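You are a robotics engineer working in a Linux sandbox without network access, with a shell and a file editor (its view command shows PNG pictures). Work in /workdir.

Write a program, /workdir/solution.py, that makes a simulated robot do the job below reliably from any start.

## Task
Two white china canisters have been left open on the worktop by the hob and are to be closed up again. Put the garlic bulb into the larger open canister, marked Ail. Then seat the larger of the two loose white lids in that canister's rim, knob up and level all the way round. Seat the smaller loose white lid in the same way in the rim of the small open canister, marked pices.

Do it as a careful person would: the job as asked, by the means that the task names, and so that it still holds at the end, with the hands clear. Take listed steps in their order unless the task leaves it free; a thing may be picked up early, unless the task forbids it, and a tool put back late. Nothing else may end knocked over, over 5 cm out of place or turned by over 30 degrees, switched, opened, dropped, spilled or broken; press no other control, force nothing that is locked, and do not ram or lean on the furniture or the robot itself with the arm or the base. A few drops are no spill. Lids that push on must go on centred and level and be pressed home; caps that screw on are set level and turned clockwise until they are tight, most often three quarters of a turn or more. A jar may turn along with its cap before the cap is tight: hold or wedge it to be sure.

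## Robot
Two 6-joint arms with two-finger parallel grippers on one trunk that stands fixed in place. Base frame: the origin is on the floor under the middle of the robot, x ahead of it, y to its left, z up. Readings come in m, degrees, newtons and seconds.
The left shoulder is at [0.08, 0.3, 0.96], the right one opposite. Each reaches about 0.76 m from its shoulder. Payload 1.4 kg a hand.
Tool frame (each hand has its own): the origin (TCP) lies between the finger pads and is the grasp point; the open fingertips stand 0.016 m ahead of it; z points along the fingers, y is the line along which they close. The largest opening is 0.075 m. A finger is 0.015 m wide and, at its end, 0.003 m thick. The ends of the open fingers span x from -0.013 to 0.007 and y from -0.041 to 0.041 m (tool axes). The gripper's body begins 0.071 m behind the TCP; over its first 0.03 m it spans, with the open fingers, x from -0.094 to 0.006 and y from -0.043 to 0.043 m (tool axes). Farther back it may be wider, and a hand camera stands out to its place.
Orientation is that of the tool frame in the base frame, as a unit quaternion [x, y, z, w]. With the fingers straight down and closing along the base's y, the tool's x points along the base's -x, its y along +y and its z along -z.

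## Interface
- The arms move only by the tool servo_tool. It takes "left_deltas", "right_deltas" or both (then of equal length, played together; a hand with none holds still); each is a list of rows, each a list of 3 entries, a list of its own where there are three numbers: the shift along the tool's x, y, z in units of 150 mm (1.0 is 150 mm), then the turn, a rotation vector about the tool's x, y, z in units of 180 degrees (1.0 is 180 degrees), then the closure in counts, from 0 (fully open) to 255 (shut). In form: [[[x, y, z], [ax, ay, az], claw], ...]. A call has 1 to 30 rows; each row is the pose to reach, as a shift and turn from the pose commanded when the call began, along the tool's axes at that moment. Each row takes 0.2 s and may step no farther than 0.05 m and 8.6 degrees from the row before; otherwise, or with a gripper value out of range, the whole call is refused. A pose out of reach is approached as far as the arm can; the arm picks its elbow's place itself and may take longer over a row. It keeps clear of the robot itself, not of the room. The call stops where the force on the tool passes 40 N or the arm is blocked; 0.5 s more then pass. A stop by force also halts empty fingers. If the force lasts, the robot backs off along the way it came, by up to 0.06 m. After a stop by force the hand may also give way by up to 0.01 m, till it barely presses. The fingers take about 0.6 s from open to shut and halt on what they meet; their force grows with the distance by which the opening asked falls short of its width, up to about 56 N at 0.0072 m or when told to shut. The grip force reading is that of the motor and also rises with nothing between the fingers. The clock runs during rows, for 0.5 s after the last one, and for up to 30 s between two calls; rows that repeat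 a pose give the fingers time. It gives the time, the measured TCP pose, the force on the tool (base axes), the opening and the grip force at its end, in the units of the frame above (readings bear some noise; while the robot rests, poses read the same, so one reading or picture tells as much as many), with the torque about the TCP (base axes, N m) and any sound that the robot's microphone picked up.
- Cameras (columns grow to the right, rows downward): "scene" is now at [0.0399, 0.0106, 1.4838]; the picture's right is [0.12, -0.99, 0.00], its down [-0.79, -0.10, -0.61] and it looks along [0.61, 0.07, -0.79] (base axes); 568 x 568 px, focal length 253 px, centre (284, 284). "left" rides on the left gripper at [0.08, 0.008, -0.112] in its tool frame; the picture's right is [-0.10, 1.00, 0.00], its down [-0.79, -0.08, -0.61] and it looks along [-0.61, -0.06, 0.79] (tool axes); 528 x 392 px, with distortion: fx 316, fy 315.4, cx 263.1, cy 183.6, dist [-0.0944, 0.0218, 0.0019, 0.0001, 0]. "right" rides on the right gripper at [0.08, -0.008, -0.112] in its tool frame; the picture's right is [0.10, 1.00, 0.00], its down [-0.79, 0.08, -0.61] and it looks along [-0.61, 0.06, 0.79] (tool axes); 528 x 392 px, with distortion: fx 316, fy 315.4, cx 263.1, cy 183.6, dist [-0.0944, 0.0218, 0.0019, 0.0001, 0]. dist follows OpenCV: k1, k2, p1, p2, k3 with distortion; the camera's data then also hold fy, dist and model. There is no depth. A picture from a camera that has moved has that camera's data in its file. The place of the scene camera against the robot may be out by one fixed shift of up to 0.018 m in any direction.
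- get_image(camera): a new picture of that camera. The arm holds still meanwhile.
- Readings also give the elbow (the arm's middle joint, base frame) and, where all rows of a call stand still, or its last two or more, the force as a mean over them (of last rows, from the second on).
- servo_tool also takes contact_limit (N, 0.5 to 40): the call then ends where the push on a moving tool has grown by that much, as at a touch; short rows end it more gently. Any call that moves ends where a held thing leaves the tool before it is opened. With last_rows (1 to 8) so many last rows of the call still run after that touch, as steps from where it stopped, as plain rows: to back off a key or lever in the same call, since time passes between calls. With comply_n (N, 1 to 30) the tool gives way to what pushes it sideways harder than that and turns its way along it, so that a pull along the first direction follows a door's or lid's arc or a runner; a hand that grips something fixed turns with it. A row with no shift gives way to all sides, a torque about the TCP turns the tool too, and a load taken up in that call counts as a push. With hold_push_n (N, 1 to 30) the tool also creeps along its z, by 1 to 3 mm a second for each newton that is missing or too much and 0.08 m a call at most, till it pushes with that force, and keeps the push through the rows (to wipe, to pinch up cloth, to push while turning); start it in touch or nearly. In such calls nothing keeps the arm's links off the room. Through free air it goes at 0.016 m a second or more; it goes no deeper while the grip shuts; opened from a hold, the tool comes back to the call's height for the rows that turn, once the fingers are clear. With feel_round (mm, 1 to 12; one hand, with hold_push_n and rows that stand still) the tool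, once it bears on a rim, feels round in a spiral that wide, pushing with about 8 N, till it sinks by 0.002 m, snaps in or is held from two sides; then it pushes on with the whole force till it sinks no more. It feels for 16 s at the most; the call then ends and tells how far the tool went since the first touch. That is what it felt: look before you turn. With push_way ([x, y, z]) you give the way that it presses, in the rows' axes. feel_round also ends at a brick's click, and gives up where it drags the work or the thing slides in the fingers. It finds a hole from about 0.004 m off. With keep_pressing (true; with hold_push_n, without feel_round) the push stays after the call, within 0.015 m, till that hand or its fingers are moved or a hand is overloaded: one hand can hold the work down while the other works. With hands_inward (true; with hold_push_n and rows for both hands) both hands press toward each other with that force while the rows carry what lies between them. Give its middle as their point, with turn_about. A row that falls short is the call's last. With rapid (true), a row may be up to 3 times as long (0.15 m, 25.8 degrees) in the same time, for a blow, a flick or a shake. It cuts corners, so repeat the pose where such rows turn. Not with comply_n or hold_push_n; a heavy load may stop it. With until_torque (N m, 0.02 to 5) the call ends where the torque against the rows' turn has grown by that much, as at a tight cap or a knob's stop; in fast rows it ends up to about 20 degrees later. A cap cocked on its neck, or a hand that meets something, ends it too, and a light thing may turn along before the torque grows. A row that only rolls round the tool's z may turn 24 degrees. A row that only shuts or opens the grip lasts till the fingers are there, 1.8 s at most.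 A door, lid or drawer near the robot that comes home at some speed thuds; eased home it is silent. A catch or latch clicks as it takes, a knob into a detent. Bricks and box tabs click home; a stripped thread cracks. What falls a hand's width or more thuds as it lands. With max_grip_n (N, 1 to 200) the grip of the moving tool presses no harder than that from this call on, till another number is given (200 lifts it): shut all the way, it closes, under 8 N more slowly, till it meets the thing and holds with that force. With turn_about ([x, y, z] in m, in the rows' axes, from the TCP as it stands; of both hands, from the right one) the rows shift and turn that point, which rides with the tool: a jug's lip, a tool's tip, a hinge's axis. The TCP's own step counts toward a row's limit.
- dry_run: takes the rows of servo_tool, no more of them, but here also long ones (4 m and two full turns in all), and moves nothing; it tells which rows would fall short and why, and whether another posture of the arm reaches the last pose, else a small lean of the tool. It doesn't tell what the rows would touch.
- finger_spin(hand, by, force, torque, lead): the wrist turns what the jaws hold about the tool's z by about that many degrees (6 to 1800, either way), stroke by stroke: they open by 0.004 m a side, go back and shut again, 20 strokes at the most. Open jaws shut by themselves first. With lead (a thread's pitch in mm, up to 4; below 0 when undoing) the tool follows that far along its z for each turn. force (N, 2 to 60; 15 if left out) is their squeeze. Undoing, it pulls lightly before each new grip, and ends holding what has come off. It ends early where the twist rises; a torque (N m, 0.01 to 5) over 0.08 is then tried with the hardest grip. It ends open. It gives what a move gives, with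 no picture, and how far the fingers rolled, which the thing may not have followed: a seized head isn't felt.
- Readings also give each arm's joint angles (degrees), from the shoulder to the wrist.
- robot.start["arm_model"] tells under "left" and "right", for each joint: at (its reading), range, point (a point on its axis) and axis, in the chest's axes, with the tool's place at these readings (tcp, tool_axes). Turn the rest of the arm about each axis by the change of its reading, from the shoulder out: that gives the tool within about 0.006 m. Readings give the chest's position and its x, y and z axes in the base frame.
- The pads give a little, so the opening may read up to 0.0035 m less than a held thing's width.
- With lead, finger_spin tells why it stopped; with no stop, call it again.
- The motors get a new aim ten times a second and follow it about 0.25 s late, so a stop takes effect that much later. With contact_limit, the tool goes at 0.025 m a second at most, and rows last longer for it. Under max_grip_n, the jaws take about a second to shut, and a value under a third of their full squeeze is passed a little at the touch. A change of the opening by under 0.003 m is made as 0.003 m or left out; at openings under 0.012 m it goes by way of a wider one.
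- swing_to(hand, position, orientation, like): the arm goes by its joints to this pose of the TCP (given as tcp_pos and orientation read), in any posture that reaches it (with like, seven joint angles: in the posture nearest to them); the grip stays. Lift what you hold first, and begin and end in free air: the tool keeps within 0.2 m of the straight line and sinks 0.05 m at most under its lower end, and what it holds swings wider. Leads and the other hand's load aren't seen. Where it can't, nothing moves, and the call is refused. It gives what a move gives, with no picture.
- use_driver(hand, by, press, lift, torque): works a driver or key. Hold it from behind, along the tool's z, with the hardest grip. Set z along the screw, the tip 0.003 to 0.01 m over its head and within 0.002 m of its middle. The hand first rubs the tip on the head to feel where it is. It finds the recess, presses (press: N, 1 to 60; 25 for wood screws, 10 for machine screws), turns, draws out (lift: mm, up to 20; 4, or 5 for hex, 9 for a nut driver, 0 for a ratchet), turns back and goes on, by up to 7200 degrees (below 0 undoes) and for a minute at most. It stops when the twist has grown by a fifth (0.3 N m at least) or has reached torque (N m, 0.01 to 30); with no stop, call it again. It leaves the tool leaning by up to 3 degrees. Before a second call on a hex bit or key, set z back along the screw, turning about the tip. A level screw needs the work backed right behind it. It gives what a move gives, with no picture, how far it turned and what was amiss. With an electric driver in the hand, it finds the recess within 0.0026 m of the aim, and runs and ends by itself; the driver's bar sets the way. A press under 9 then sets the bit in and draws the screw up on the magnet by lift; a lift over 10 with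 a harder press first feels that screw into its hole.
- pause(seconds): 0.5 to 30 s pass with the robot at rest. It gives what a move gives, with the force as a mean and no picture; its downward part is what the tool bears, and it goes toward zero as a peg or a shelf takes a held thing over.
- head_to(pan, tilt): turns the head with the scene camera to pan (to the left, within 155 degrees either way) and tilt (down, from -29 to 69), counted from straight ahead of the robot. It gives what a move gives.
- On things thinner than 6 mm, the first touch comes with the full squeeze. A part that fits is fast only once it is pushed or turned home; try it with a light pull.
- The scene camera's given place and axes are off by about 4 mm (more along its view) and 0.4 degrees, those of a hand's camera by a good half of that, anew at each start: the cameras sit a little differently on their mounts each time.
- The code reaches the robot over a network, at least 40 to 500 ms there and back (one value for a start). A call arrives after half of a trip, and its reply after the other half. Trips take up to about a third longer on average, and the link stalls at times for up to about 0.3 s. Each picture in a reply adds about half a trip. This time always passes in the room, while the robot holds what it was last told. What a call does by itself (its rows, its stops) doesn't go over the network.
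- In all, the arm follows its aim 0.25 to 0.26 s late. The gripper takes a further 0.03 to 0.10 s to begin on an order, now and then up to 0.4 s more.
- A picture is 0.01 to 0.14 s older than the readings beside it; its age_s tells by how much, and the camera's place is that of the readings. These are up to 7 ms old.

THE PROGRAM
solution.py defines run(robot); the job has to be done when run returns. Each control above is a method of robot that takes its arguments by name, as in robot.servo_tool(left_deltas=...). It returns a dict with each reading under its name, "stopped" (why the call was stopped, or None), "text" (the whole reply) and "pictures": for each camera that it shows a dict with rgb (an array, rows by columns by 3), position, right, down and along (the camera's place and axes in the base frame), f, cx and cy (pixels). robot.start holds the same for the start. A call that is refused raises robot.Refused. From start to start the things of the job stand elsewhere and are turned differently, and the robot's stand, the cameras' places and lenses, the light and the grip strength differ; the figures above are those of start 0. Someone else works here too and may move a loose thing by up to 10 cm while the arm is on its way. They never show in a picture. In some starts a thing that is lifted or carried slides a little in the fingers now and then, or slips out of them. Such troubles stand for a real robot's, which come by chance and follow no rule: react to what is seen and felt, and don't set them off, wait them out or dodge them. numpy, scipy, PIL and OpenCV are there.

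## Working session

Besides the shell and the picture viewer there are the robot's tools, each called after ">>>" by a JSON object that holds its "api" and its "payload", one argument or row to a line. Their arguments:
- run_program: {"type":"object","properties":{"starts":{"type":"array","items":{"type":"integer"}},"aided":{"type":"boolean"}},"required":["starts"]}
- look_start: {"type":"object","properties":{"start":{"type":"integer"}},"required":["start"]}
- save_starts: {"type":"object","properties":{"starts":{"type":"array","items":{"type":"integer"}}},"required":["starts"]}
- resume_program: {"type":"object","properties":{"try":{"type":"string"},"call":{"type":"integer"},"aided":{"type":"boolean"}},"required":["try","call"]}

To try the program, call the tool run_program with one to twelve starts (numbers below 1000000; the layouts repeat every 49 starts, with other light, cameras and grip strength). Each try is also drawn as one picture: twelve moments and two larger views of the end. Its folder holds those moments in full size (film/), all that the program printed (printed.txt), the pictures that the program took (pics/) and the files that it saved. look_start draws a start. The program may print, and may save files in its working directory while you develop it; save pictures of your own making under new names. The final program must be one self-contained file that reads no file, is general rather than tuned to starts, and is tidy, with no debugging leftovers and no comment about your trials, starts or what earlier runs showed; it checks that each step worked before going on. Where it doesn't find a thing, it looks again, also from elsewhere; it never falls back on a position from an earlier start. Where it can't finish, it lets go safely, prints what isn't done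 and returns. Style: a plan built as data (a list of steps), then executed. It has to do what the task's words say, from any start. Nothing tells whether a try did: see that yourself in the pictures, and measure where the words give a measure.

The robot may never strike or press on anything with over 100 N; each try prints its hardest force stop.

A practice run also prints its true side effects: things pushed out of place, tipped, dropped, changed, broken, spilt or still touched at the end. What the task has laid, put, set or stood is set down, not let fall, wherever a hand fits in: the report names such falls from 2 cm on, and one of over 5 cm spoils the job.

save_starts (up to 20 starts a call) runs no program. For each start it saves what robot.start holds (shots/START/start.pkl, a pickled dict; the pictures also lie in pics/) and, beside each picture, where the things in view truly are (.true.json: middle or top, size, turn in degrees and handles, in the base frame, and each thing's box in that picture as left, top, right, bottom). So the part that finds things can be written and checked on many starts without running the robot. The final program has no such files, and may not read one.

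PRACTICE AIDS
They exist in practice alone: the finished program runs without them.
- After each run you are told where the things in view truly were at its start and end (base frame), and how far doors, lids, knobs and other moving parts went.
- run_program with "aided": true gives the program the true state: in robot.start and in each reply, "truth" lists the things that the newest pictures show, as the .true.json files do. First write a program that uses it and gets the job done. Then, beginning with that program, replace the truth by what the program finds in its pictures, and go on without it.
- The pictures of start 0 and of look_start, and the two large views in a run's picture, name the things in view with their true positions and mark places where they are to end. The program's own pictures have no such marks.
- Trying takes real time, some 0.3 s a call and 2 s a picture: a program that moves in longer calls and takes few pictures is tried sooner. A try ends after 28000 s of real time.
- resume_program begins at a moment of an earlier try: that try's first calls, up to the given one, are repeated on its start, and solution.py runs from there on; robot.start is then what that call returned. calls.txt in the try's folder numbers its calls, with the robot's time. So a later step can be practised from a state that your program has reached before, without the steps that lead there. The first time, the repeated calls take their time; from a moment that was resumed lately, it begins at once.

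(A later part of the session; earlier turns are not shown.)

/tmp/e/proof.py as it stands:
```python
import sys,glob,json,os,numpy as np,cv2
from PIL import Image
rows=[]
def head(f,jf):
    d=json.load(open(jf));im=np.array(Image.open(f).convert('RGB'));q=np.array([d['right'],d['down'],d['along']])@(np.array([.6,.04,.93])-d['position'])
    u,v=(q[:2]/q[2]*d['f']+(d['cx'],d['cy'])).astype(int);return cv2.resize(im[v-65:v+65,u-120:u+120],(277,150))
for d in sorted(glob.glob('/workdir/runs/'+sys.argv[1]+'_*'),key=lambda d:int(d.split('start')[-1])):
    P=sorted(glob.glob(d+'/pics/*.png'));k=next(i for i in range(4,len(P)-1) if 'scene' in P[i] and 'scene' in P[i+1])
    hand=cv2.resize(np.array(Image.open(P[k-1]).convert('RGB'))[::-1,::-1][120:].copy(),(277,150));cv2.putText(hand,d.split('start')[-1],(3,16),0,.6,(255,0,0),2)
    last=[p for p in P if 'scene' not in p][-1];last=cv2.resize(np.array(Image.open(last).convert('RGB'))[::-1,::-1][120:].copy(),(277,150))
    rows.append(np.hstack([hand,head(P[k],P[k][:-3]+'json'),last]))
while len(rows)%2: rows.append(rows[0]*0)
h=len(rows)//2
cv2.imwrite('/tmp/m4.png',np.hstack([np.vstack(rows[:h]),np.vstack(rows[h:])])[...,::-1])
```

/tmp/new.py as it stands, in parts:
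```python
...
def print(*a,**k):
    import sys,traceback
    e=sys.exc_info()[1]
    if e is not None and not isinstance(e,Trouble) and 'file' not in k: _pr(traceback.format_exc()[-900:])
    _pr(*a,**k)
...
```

View /tmp/m4.png

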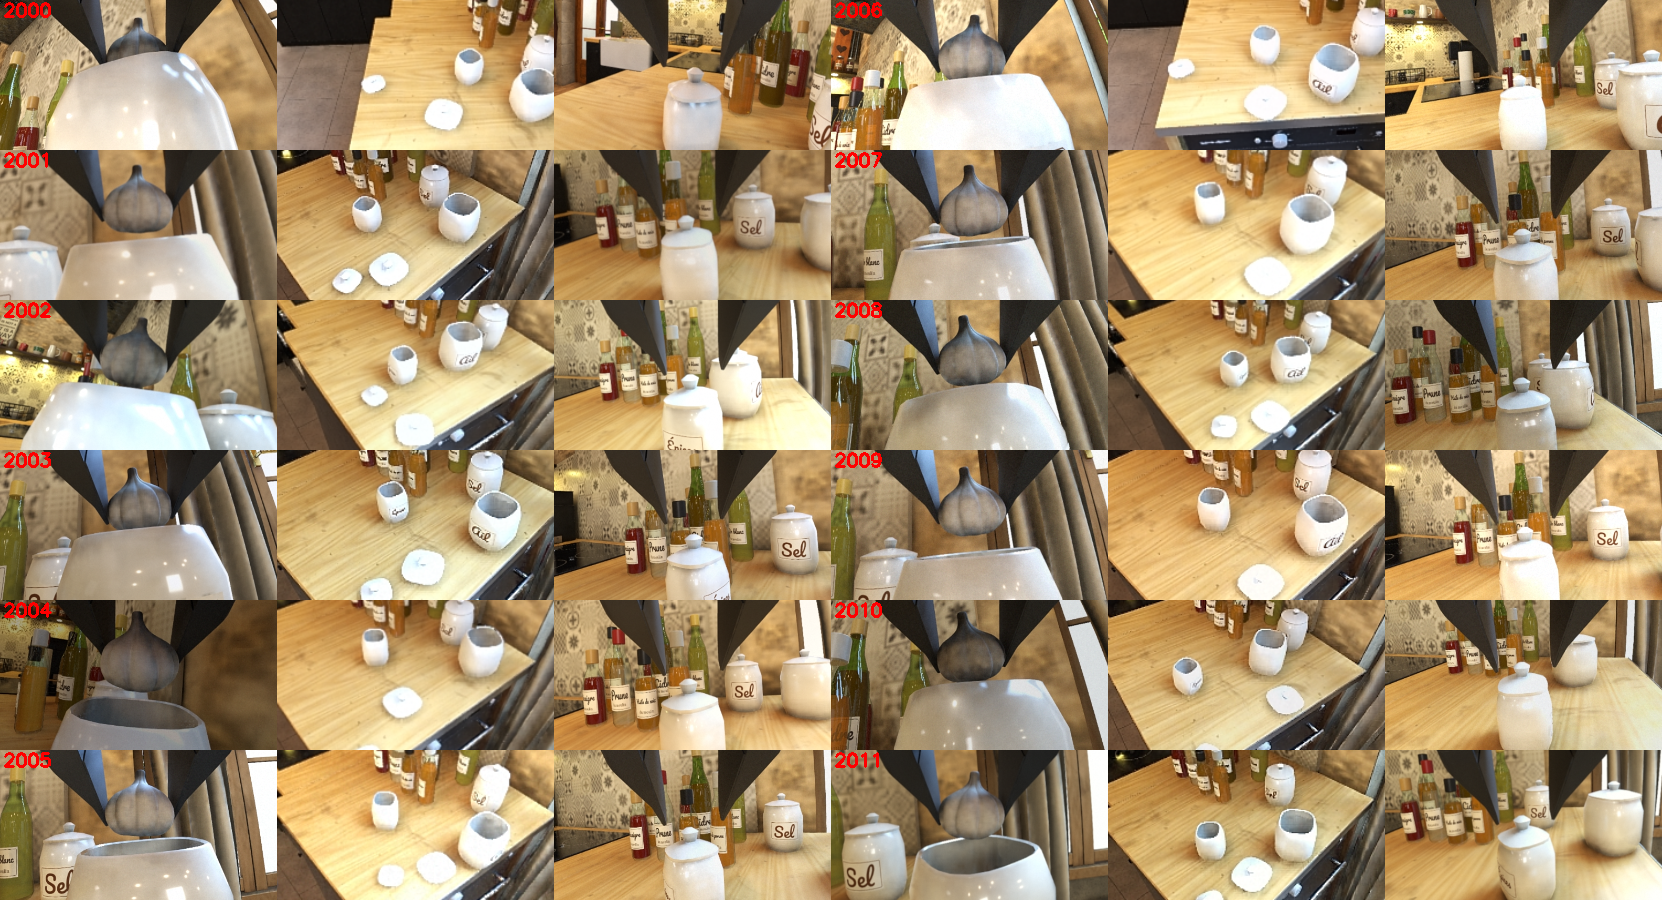

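>>> {"api": "run_program", "payload": {
  "starts": [2012,2013,2014,2015,2016,2017,2018,2019,2020,2021,2022,2023],
  "aided": false
}}

```text
start 2012: the program ran to its end; ended at 232 s after 97 calls; force stops 0; side effects: none; picture: runs/054_start2012/film.png
truly, at the start (base frame, m): garlic bulb middle [0.572, 0.384, 0.926], turned -100.0 degrees; garlic canister middle [0.627, -0.016, 0.955], turned -164.0 degrees; garlic canister lid middle [0.515, 0.126, 0.918], turned -142.0 degrees; spice canister lid middle [0.479, 0.323, 0.918], turned -147.0 degrees; spice canister middle [0.616, 0.237, 0.944], turned -38.0 degrees; dishwasher program dial middle [0.459, -0.031, 0.777], turned to 0.0 degrees (shut 0.0, open 240.0); dishwasher start button middle [0.664, -0.223, 0.771], slid to -0.0 (shut 0.0, open 0.002)
truly, at the end (base frame, m): garlic canister middle [0.627, -0.016, 0.955], turned -163.0 degrees; garlic canister lid middle [0.629, -0.017, 1.022], turned -163.0 degrees; spice canister lid middle [0.615, 0.237, 1.0], turned -127.0 degrees; spice canister middle [0.616, 0.237, 0.944], turned -38.0 degrees
truly, parts that move: dishwasher program dial turns from 0 (shut) to 240 (open) degrees: 0 at the start, 0 to 0 on the way, 0 at the end; dishwasher start button slides from 0 (shut) to 2 (open) mm: -0 at the start, -0 to -0 on the way, -0 at the end; dishwasher power button slides from 0 (shut) to 2 (open) mm: -0 at the start, -0 to -0 on the way, -0 at the end
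seat the small lid on the small canister: the left hand doesn't see the small lid where it was

start 2013: the program ran to its end; ended at 232 s after 99 calls; force stops 0; side effects: none; picture: runs/054_start2013/film.png
truly, at the start (base frame, m): garlic bulb middle [0.646, 0.266, 0.926], turned -118.0 degrees; garlic canister middle [0.646, -0.103, 0.955], turned 69.0 degrees; garlic canister lid middle [0.497, 0.001, 0.918], turned 97.0 degrees; spice canister lid middle [0.472, 0.271, 0.918], turned 71.0 degrees; spice canister middle [0.636, 0.081, 0.944], turned -115.0 degrees; dishwasher program dial middle [0.495, -0.067, 0.777], turned to 0.0 degrees (shut 0.0, open 240.0); dishwasher power button middle [0.459, -0.018, 0.771], slid to -0.0 (shut 0.0, open 0.002); dishwasher start button middle [0.699, -0.258, 0.771], slid to -0.0 (shut 0.0, open 0.002)
truly, at the end (base frame, m): garlic canister middle [0.646, -0.103, 0.955], turned 69.0 degrees; garlic canister lid middle [0.647, -0.103, 1.022], turned 69.0 degrees; spice canister lid middle [0.634, 0.082, 1.0], turned 65.0 degrees; spice canister middle [0.636, 0.081, 0.944], turned -115.0 degrees
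truly, parts that move: dishwasher program dial turns from 0 (shut) to 240 (open) degrees: 0 at the start, 0 to 0 on the way, 0 at the end; dishwasher power button slides from 0 (shut) to 2 (open) mm: -0 at the start, -0 to -0 on the way, -0 at the end; dishwasher start button slides from 0 (shut) to 2 (open) mm: -0 at the start, -0 to -0 on the way, -0 at the end
seat the large lid on the large canister: the right hand doesn't see the large lid where it was

start 2014: the program ran to its end; ended at 372 s after 169 calls; force stops 0; side effects: none; picture: runs/054_start2014/film.png
truly, at the start (base frame, m): garlic bulb middle [0.675, 0.147, 0.926], turned -4.0 degrees; garlic canister middle [0.78, -0.252, 0.955], turned 12.0 degrees; garlic canister lid middle [0.573, -0.053, 0.918], turned -140.0 degrees; spice canister lid middle [0.51, 0.128, 0.918], turned 40.0 degrees; spice canister middle [0.679, 0.004, 0.944], turned 108.0 degrees; dishwasher program dial middle [0.53, -0.102, 0.777], turned to 0.0 degrees (shut 0.0, open 240.0); dishwasher power button middle [0.494, -0.053, 0.771], slid to -0.0 (shut 0.0, open 0.002); dishwasher start button middle [0.734, -0.294, 0.771], slid to -0.0 (shut 0.0, open 0.002)
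truly, at the end (base frame, m): garlic bulb middle [0.791, -0.251, 0.93], turned -41.0 degrees; garlic canister middle [0.78, -0.252, 0.955], turned 12.0 degrees; garlic canister lid middle [0.781, -0.253, 1.022], turned -169.0 degrees; spice canister lid middle [0.675, 0.001, 1.0], turned 15.0 degrees; spice canister middle [0.679, 0.004, 0.944], turned 108.0 degrees
truly, parts that move: dishwasher program dial turns from 0 (shut) to 240 (open) degrees: 0 at the start, 0 to 0 on the way, 0 at the end; dishwasher power button slides from 0 (shut) to 2 (open) mm: -0 at the start, -0 to -0 on the way, -0 at the end; dishwasher start button slides from 0 (shut) to 2 (open) mm: -0 at the start, -0 to -0 on the way, -0 at the end
seat the large lid on the large canister: the large lid isn't seated true
seat the small lid on the small canister: the small lid slipped out of the right hand

start 2015: the program ran to its end; ended at 262 s after 116 calls; force stops 0; side effects: none; picture: runs/054_start2015/film.png
truly, at the start (base frame, m): garlic bulb middle [0.636, 0.27, 0.926], turned -131.0 degrees; garlic canister middle [0.663, -0.188, 0.955], turned 11.0 degrees; garlic canister lid middle [0.605, -0.022, 0.918], turned -57.0 degrees; spice canister lid middle [0.473, 0.009, 0.918], turned -96.0 degrees; spice canister middle [0.685, 0.067, 0.944], turned 50.0 degrees; dishwasher program dial middle [0.53, -0.102, 0.777], turned to 0.0 degrees (shut 0.0, open 240.0); dishwasher power button middle [0.494, -0.053, 0.771], slid to -0.0 (shut 0.0, open 0.002)
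truly, at the end (base frame, m): garlic canister middle [0.663, -0.188, 0.955], turned 11.0 degrees; garlic canister lid middle [0.662, -0.188, 1.022], turned -81.0 degrees; spice canister lid middle [0.687, 0.068, 1.0], turned -40.0 degrees; spice canister middle [0.685, 0.067, 0.944], turned 50.0 degrees
truly, parts that move: dishwasher program dial turns from 0 (shut) to 240 (open) degrees: 0 at the start, 0 to 0 on the way, 0 at the end; dishwasher power button slides from 0 (shut) to 2 (open) mm: -0 at the start, -0 to -0 on the way, -0 at the end

start 2016: the program ran to its end; ended at 289 s after 116 calls; force stops 0; side effects: none; picture: runs/054_start2016/film.png
truly, at the start (base frame, m): garlic bulb middle [0.487, 0.168, 0.926], turned -133.0 degrees; garlic canister middle [0.654, -0.117, 0.955], turned 11.0 degrees; garlic canister lid middle [0.505, -0.038, 0.918], turned -42.0 degrees; spice canister lid middle [0.392, 0.093, 0.918], turned -72.0 degrees; spice canister middle [0.706, 0.084, 0.944], turned -126.0 degrees; dishwasher program dial middle [0.495, -0.137, 0.777], turned to 0.0 degrees (shut 0.0, open 240.0); dishwasher power button middle [0.459, -0.089, 0.771], slid to -0.0 (shut 0.0, open 0.002); salt canister middle [0.794, -0.196, 0.955], turned -135.0 degrees; salt canister lid middle [0.794, -0.196, 1.022], turned -135.0 degrees
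truly, at the end (base frame, m): garlic canister middle [0.654, -0.117, 0.955], turned 11.0 degrees; garlic canister lid middle [0.653, -0.118, 1.022], turned -78.0 degrees; spice canister lid middle [0.706, 0.084, 1.0], turned -39.0 degrees; spice canister middle [0.706, 0.084, 0.944], turned -126.0 degrees
truly, parts that move: dishwasher program dial turns from 0 (shut) to 240 (open) degrees: 0 at the start, 0 to 0 on the way, 0 at the end; dishwasher power button slides from 0 (shut) to 2 (open) mm: -0 at the start, -0 to -0 on the way, -0 at the end
seat the large lid on the large canister: the right hand doesn't see the large canister where it was
seat the large lid on the large canister: the right hand doesn't see the large canister where it was

start 2017: the program ran to its end; ended at 354 s after 135 calls; force stops 0; side effects: none; picture: runs/054_start2017/film.png
truly, at the start (base frame, m): garlic bulb middle [0.768, 0.202, 0.926], turned -117.0 degrees; garlic canister middle [0.655, -0.186, 0.955], turned -128.0 degrees; garlic canister lid middle [0.547, -0.086, 0.918], turned 100.0 degrees; spice canister lid middle [0.612, 0.077, 0.918], turned -30.0 degrees; spice canister middle [0.735, 0.016, 0.944], turned 123.0 degrees; dishwasher program dial middle [0.601, -0.243, 0.777], turned to 0.0 degrees (shut 0.0, open 240.0)
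truly, at the end (base frame, m): garlic canister middle [0.655, -0.186, 0.955], turned -128.0 degrees; garlic canister lid middle [0.656, -0.186, 1.022], turned 52.0 degrees; spice canister lid middle [0.735, 0.016, 1.0], turned -56.0 degrees; spice canister middle [0.735, 0.016, 0.944], turned 123.0 degrees
truly, parts that move: dishwasher program dial turns from 0 (shut) to 240 (open) degrees: 0 at the start, 0 to 0 on the way, 0 at the end; dishwasher power button slides from 0 (shut) to 2 (open) mm: -0 at the start, -0 to -0 on the way, -0 at the end
seat the large lid on the large canister: the large lid slipped out of the right hand
seat the small lid on the small canister: the left hand doesn't see the small lid where it was

start 2018: the program ran to its end; ended at 249 s after 110 calls; force stops 0; side effects: none; picture: runs/054_start2018/film.png
truly, at the start (base frame, m): garlic bulb middle [0.501, 0.144, 0.926], turned -162.0 degrees; garlic canister middle [0.632, -0.209, 0.955], turned 140.0 degrees; garlic canister lid middle [0.571, -0.049, 0.918], turned -148.0 degrees; spice canister lid middle [0.368, 0.124, 0.918], turned 116.0 degrees; spice canister middle [0.636, 0.057, 0.944], turned -147.0 degrees; dishwasher program dial middle [0.459, -0.102, 0.777], turned to 0.0 degrees (shut 0.0, open 240.0); dishwasher power button middle [0.423, -0.053, 0.771], slid to -0.0 (shut 0.0, open 0.002); dishwasher start button middle [0.664, -0.294, 0.771], slid to -0.0 (shut 0.0, open 0.002); salt canister middle [0.759, -0.161, 0.955], turned -135.0 degrees; salt canister lid middle [0.759, -0.161, 1.022], turned -135.0 degrees
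truly, at the end (base frame, m): garlic canister middle [0.632, -0.209, 0.955], turned 140.0 degrees; garlic canister lid middle [0.631, -0.209, 1.022], turned -131.0 degrees; spice canister lid middle [0.636, 0.057, 1.0], turned 124.0 degrees; spice canister middle [0.636, 0.057, 0.944], turned -147.0 degrees
truly, parts that move: dishwasher program dial turns from 0 (shut) to 240 (open) degrees: 0 at the start, 0 to 0 on the way, 0 at the end; dishwasher power button slides from 0 (shut) to 2 (open) mm: -0 at the start, -0 to -0 on the way, -0 at the end; dishwasher start button slides from 0 (shut) to 2 (open) mm: -0 at the start, -0 to -0 on the way, -0 at the end
seat the large lid on the large canister: the large lid slipped out of the right hand

start 2019: the program ran to its end; ended at 249 s after 95 calls; force stops 0; side effects: none; picture: runs/054_start2019/film.png
truly, at the start (base frame, m): garlic bulb middle [0.677, 0.211, 0.926], turned 172.0 degrees; garlic canister middle [0.658, -0.1, 0.955], turned -72.0 degrees; garlic canister lid middle [0.518, -0.048, 0.918], turned -45.0 degrees; spice canister lid middle [0.453, 0.022, 0.918], turned 47.0 degrees; spice canister middle [0.61, 0.091, 0.944], turned 168.0 degrees; dishwasher program dial middle [0.53, -0.102, 0.777], turned to 0.0 degrees (shut 0.0, open 240.0); dishwasher power button middle [0.494, -0.053, 0.771], slid to -0.0 (shut 0.0, open 0.002); salt canister middle [0.822, -0.168, 0.955], turned -135.0 degrees
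truly, at the end (base frame, m): garlic canister middle [0.658, -0.1, 0.955], turned -71.0 degrees; garlic canister lid middle [0.659, -0.1, 1.022], turned -70.0 degrees; spice canister lid middle [0.608, 0.089, 1.0], turned 76.0 degrees; spice canister middle [0.61, 0.091, 0.944], turned 168.0 degrees
truly, parts that move: dishwasher program dial turns from 0 (shut) to 240 (open) degrees: 0 at the start, 0 to 0 on the way, 0 at the end; dishwasher power button slides from 0 (shut) to 2 (open) mm: -0 at the start, -0 to -0 on the way, -0 at the end; dishwasher start button slides from 0 (shut) to 2 (open) mm: -0 at the start, -0 to -0 on the way, -0 at the end
seat the large lid on the large canister: the right hand doesn't see the large lid where it was

start 2020: the program ran to its end; ended at 200 s after 92 calls; force stops 0; side effects: none; picture: runs/054_start2020/film.png
truly, at the start (base frame, m): garlic bulb middle [0.596, 0.334, 0.926], turned -47.0 degrees; garlic canister middle [0.697, 0.049, 0.955], turned -151.0 degrees; garlic canister lid middle [0.494, 0.078, 0.918], turned 158.0 degrees; spice canister lid middle [0.51, 0.272, 0.918], turned 144.0 degrees; spice canister middle [0.621, 0.218, 0.944], turned -59.0 degrees; dishwasher program dial middle [0.459, -0.031, 0.777], turned to 0.0 degrees (shut 0.0, open 240.0); dishwasher start button middle [0.664, -0.223, 0.771], slid to -0.0 (shut 0.0, open 0.002)
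truly, at the end (base frame, m): garlic canister middle [0.697, 0.049, 0.955], turned -151.0 degrees; garlic canister lid middle [0.7, 0.049, 1.022], turned -150.0 degrees; spice canister lid middle [0.621, 0.217, 1.0], turned 120.0 degrees; spice canister middle [0.621, 0.218, 0.944], turned -59.0 degrees
truly, parts that move: dishwasher program dial turns from 0 (shut) to 240 (open) degrees: 0 at the start, 0 to 0 on the way, 0 at the end; dishwasher start button slides from 0 (shut) to 2 (open) mm: -0 at the start, -0 to -0 on the way, -0 at the end; dishwasher power button slides from 0 (shut) to 2 (open) mm: -0 at the start, -0 to -0 on the way, -0 at the end

start 2021: the program ran to its end; ended at 227 s after 91 calls; force stops 0; side effects: none; picture: runs/054_start2021/film.png
truly, at the start (base frame, m): garlic bulb middle [0.511, 0.344, 0.926], turned -38.0 degrees; garlic canister middle [0.564, -0.001, 0.955], turned 145.0 degrees; garlic canister lid middle [0.442, 0.093, 0.918], turned 147.0 degrees; spice canister lid middle [0.35, 0.163, 0.918], turned 113.0 degrees; spice canister middle [0.565, 0.238, 0.944], turned 31.0 degrees; dishwasher program dial middle [0.459, -0.031, 0.777], turned to 0.0 degrees (shut 0.0, open 240.0); dishwasher start button middle [0.664, -0.223, 0.771], slid to -0.0 (shut 0.0, open 0.002); bottle of apple juice middle [0.738, 0.202, 1.0], turned -164.0 degrees; bottle of walnut oil middle [0.783, 0.264, 0.985], turned -110.0 degrees
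truly, at the end (base frame, m): garlic canister middle [0.564, -0.001, 0.955], turned 145.0 degrees; garlic canister lid middle [0.564, -0.002, 1.022], turned 145.0 degrees; spice canister lid middle [0.564, 0.239, 1.0], turned 120.0 degrees; spice canister middle [0.565, 0.238, 0.944], turned 31.0 degrees
truly, parts that move: dishwasher program dial turns from 0 (shut) to 240 (open) degrees: 0 at the start, 0 to 0 on the way, 0 at the end; dishwasher start button slides from 0 (shut) to 2 (open) mm: -0 at the start, -0 to -0 on the way, -0 at the end; dishwasher power button slides from 0 (shut) to 2 (open) mm: -0 at the start, -0 to -0 on the way, -0 at the end

start 2022: the program ran to its end; ended at 318 s after 135 calls; force stops 0; side effects: none; picture: runs/054_start2022/film.png
truly, at the start (base frame, m): garlic bulb middle [0.638, 0.313, 0.926], turned -154.0 degrees; garlic canister middle [0.643, -0.152, 0.955], turned -145.0 degrees; garlic canister lid middle [0.507, -0.039, 0.918], turned -108.0 degrees; spice canister lid middle [0.496, 0.156, 0.918], turned 58.0 degrees; spice canister middle [0.626, 0.109, 0.944], turned -65.0 degrees; dishwasher program dial middle [0.53, -0.102, 0.777], turned to 0.0 degrees (shut 0.0, open 240.0); dishwasher power button middle [0.494, -0.053, 0.771], slid to -0.0 (shut 0.0, open 0.002); salt canister middle [0.814, -0.176, 0.955], turned -135.0 degrees
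truly, at the end (base frame, m): garlic canister middle [0.643, -0.152, 0.955], turned -145.0 degrees; garlic canister lid middle [0.64, -0.152, 1.022], turned -146.0 degrees; spice canister lid middle [0.625, 0.111, 1.0], turned 34.0 degrees; spice canister middle [0.626, 0.109, 0.944], turned -65.0 degrees
truly, parts that move: dishwasher program dial turns from 0 (shut) to 240 (open) degrees: 0 at the start, 0 to 0 on the way, 0 at the end; dishwasher power button slides from 0 (shut) to 2 (open) mm: -0 at the start, -0 to -0 on the way, -0 at the end; dishwasher start button slides from 0 (shut) to 2 (open) mm: -0 at the start, -0 to -0 on the way, -0 at the end

start 2023: the program ran to its end; ended at 193 s after 90 calls; force stops 0; side effects: none; picture: runs/054_start2023/film.png
truly, at the start (base frame, m): garlic bulb middle [0.678, 0.231, 0.926], turned -165.0 degrees; garlic canister middle [0.58, -0.119, 0.955], turned 48.0 degrees; garlic canister lid middle [0.461, 0.027, 0.918], turned -2.0 degrees; spice canister lid middle [0.536, 0.146, 0.918], turned 143.0 degrees; spice canister middle [0.679, 0.068, 0.944], turned 29.0 degrees; dishwasher program dial middle [0.53, -0.102, 0.777], turned to 0.0 degrees (shut 0.0, open 240.0); dishwasher power button middle [0.494, -0.053, 0.771], slid to -0.0 (shut 0.0, open 0.002)
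truly, at the end (base frame, m): garlic canister middle [0.58, -0.119, 0.955], turned 48.0 degrees; garlic canister lid middle [0.579, -0.119, 1.022], turned -41.0 degrees; spice canister lid middle [0.68, 0.066, 1.0], turned 121.0 degrees; spice canister middle [0.679, 0.068, 0.944], turned 30.0 degrees
truly, parts that move: dishwasher program dial turns from 0 (shut) to 240 (open) degrees: 0 at the start, 0 to 0 on the way, 0 at the end; dishwasher power button slides from 0 (shut) to 2 (open) mm: -0 at the start, -0 to -0 on the way, -0 at the end; dishwasher start button slides from 0 (shut) to 2 (open) mm: -0 at the start, -0 to -0 on the way, -0 at the end
```

```bash
cd /workdir && python3 /tmp/e/proof.py 054 && cmp solution.py dev_bak4/solution_final_053.py && echo "same file" && cat runs/05[34]_*/printed.txt | sed 's/.*: //; s/left/X/; s/right/X/' | sort | uniq -c; grep -l "doesn't see" runs/05[34]_*/printed.txt | wc -l
```

```text
same file
      2 the X hand doesn't see the large canister where it was
      3 the X hand doesn't see the large lid where it was
      4 the X hand doesn't see the small lid where it was
      1 the large lid isn't seated true
      3 the large lid slipped out of the X hand
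      1 the small lid slipped out of the X hand
8
```

View /tmp/m4.png

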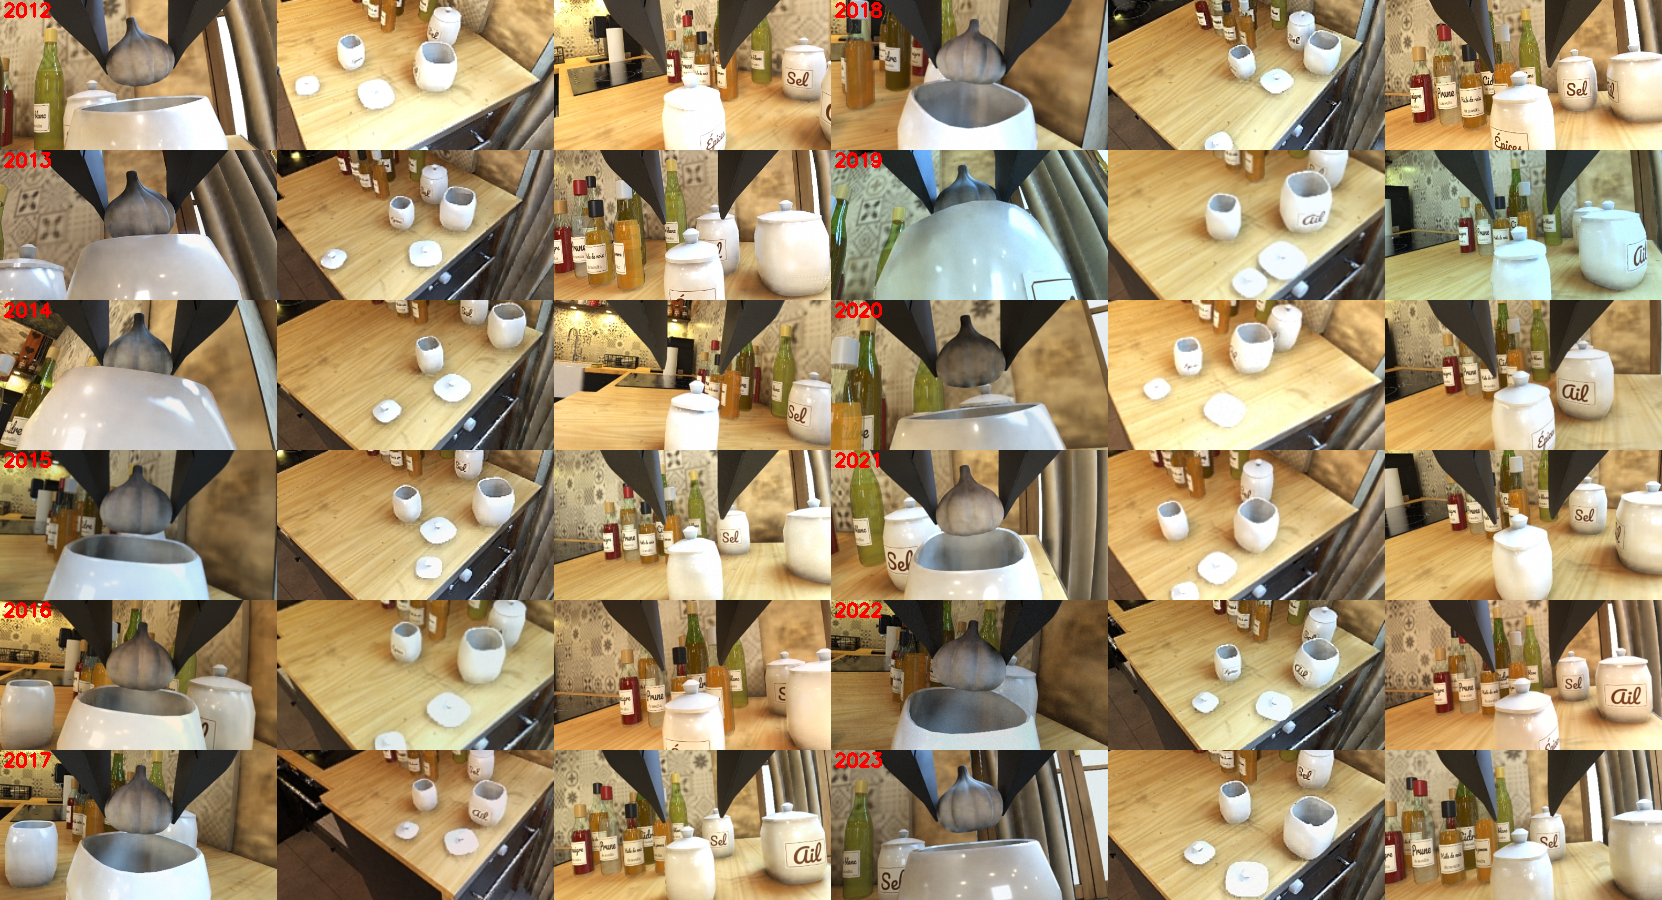

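```bash
cd /workdir && cmp solution.py dev_bak4/solution_final_053.py && echo same && python3 -c "import ast;ast.parse(open('solution.py').read());print('parses')" && wc -l solution.py && grep -nE "open\(|truth|imwrite|imread|pickle|np\.load|np\.save" solution.py
```

```text
same
parses
1603 solution.py
```

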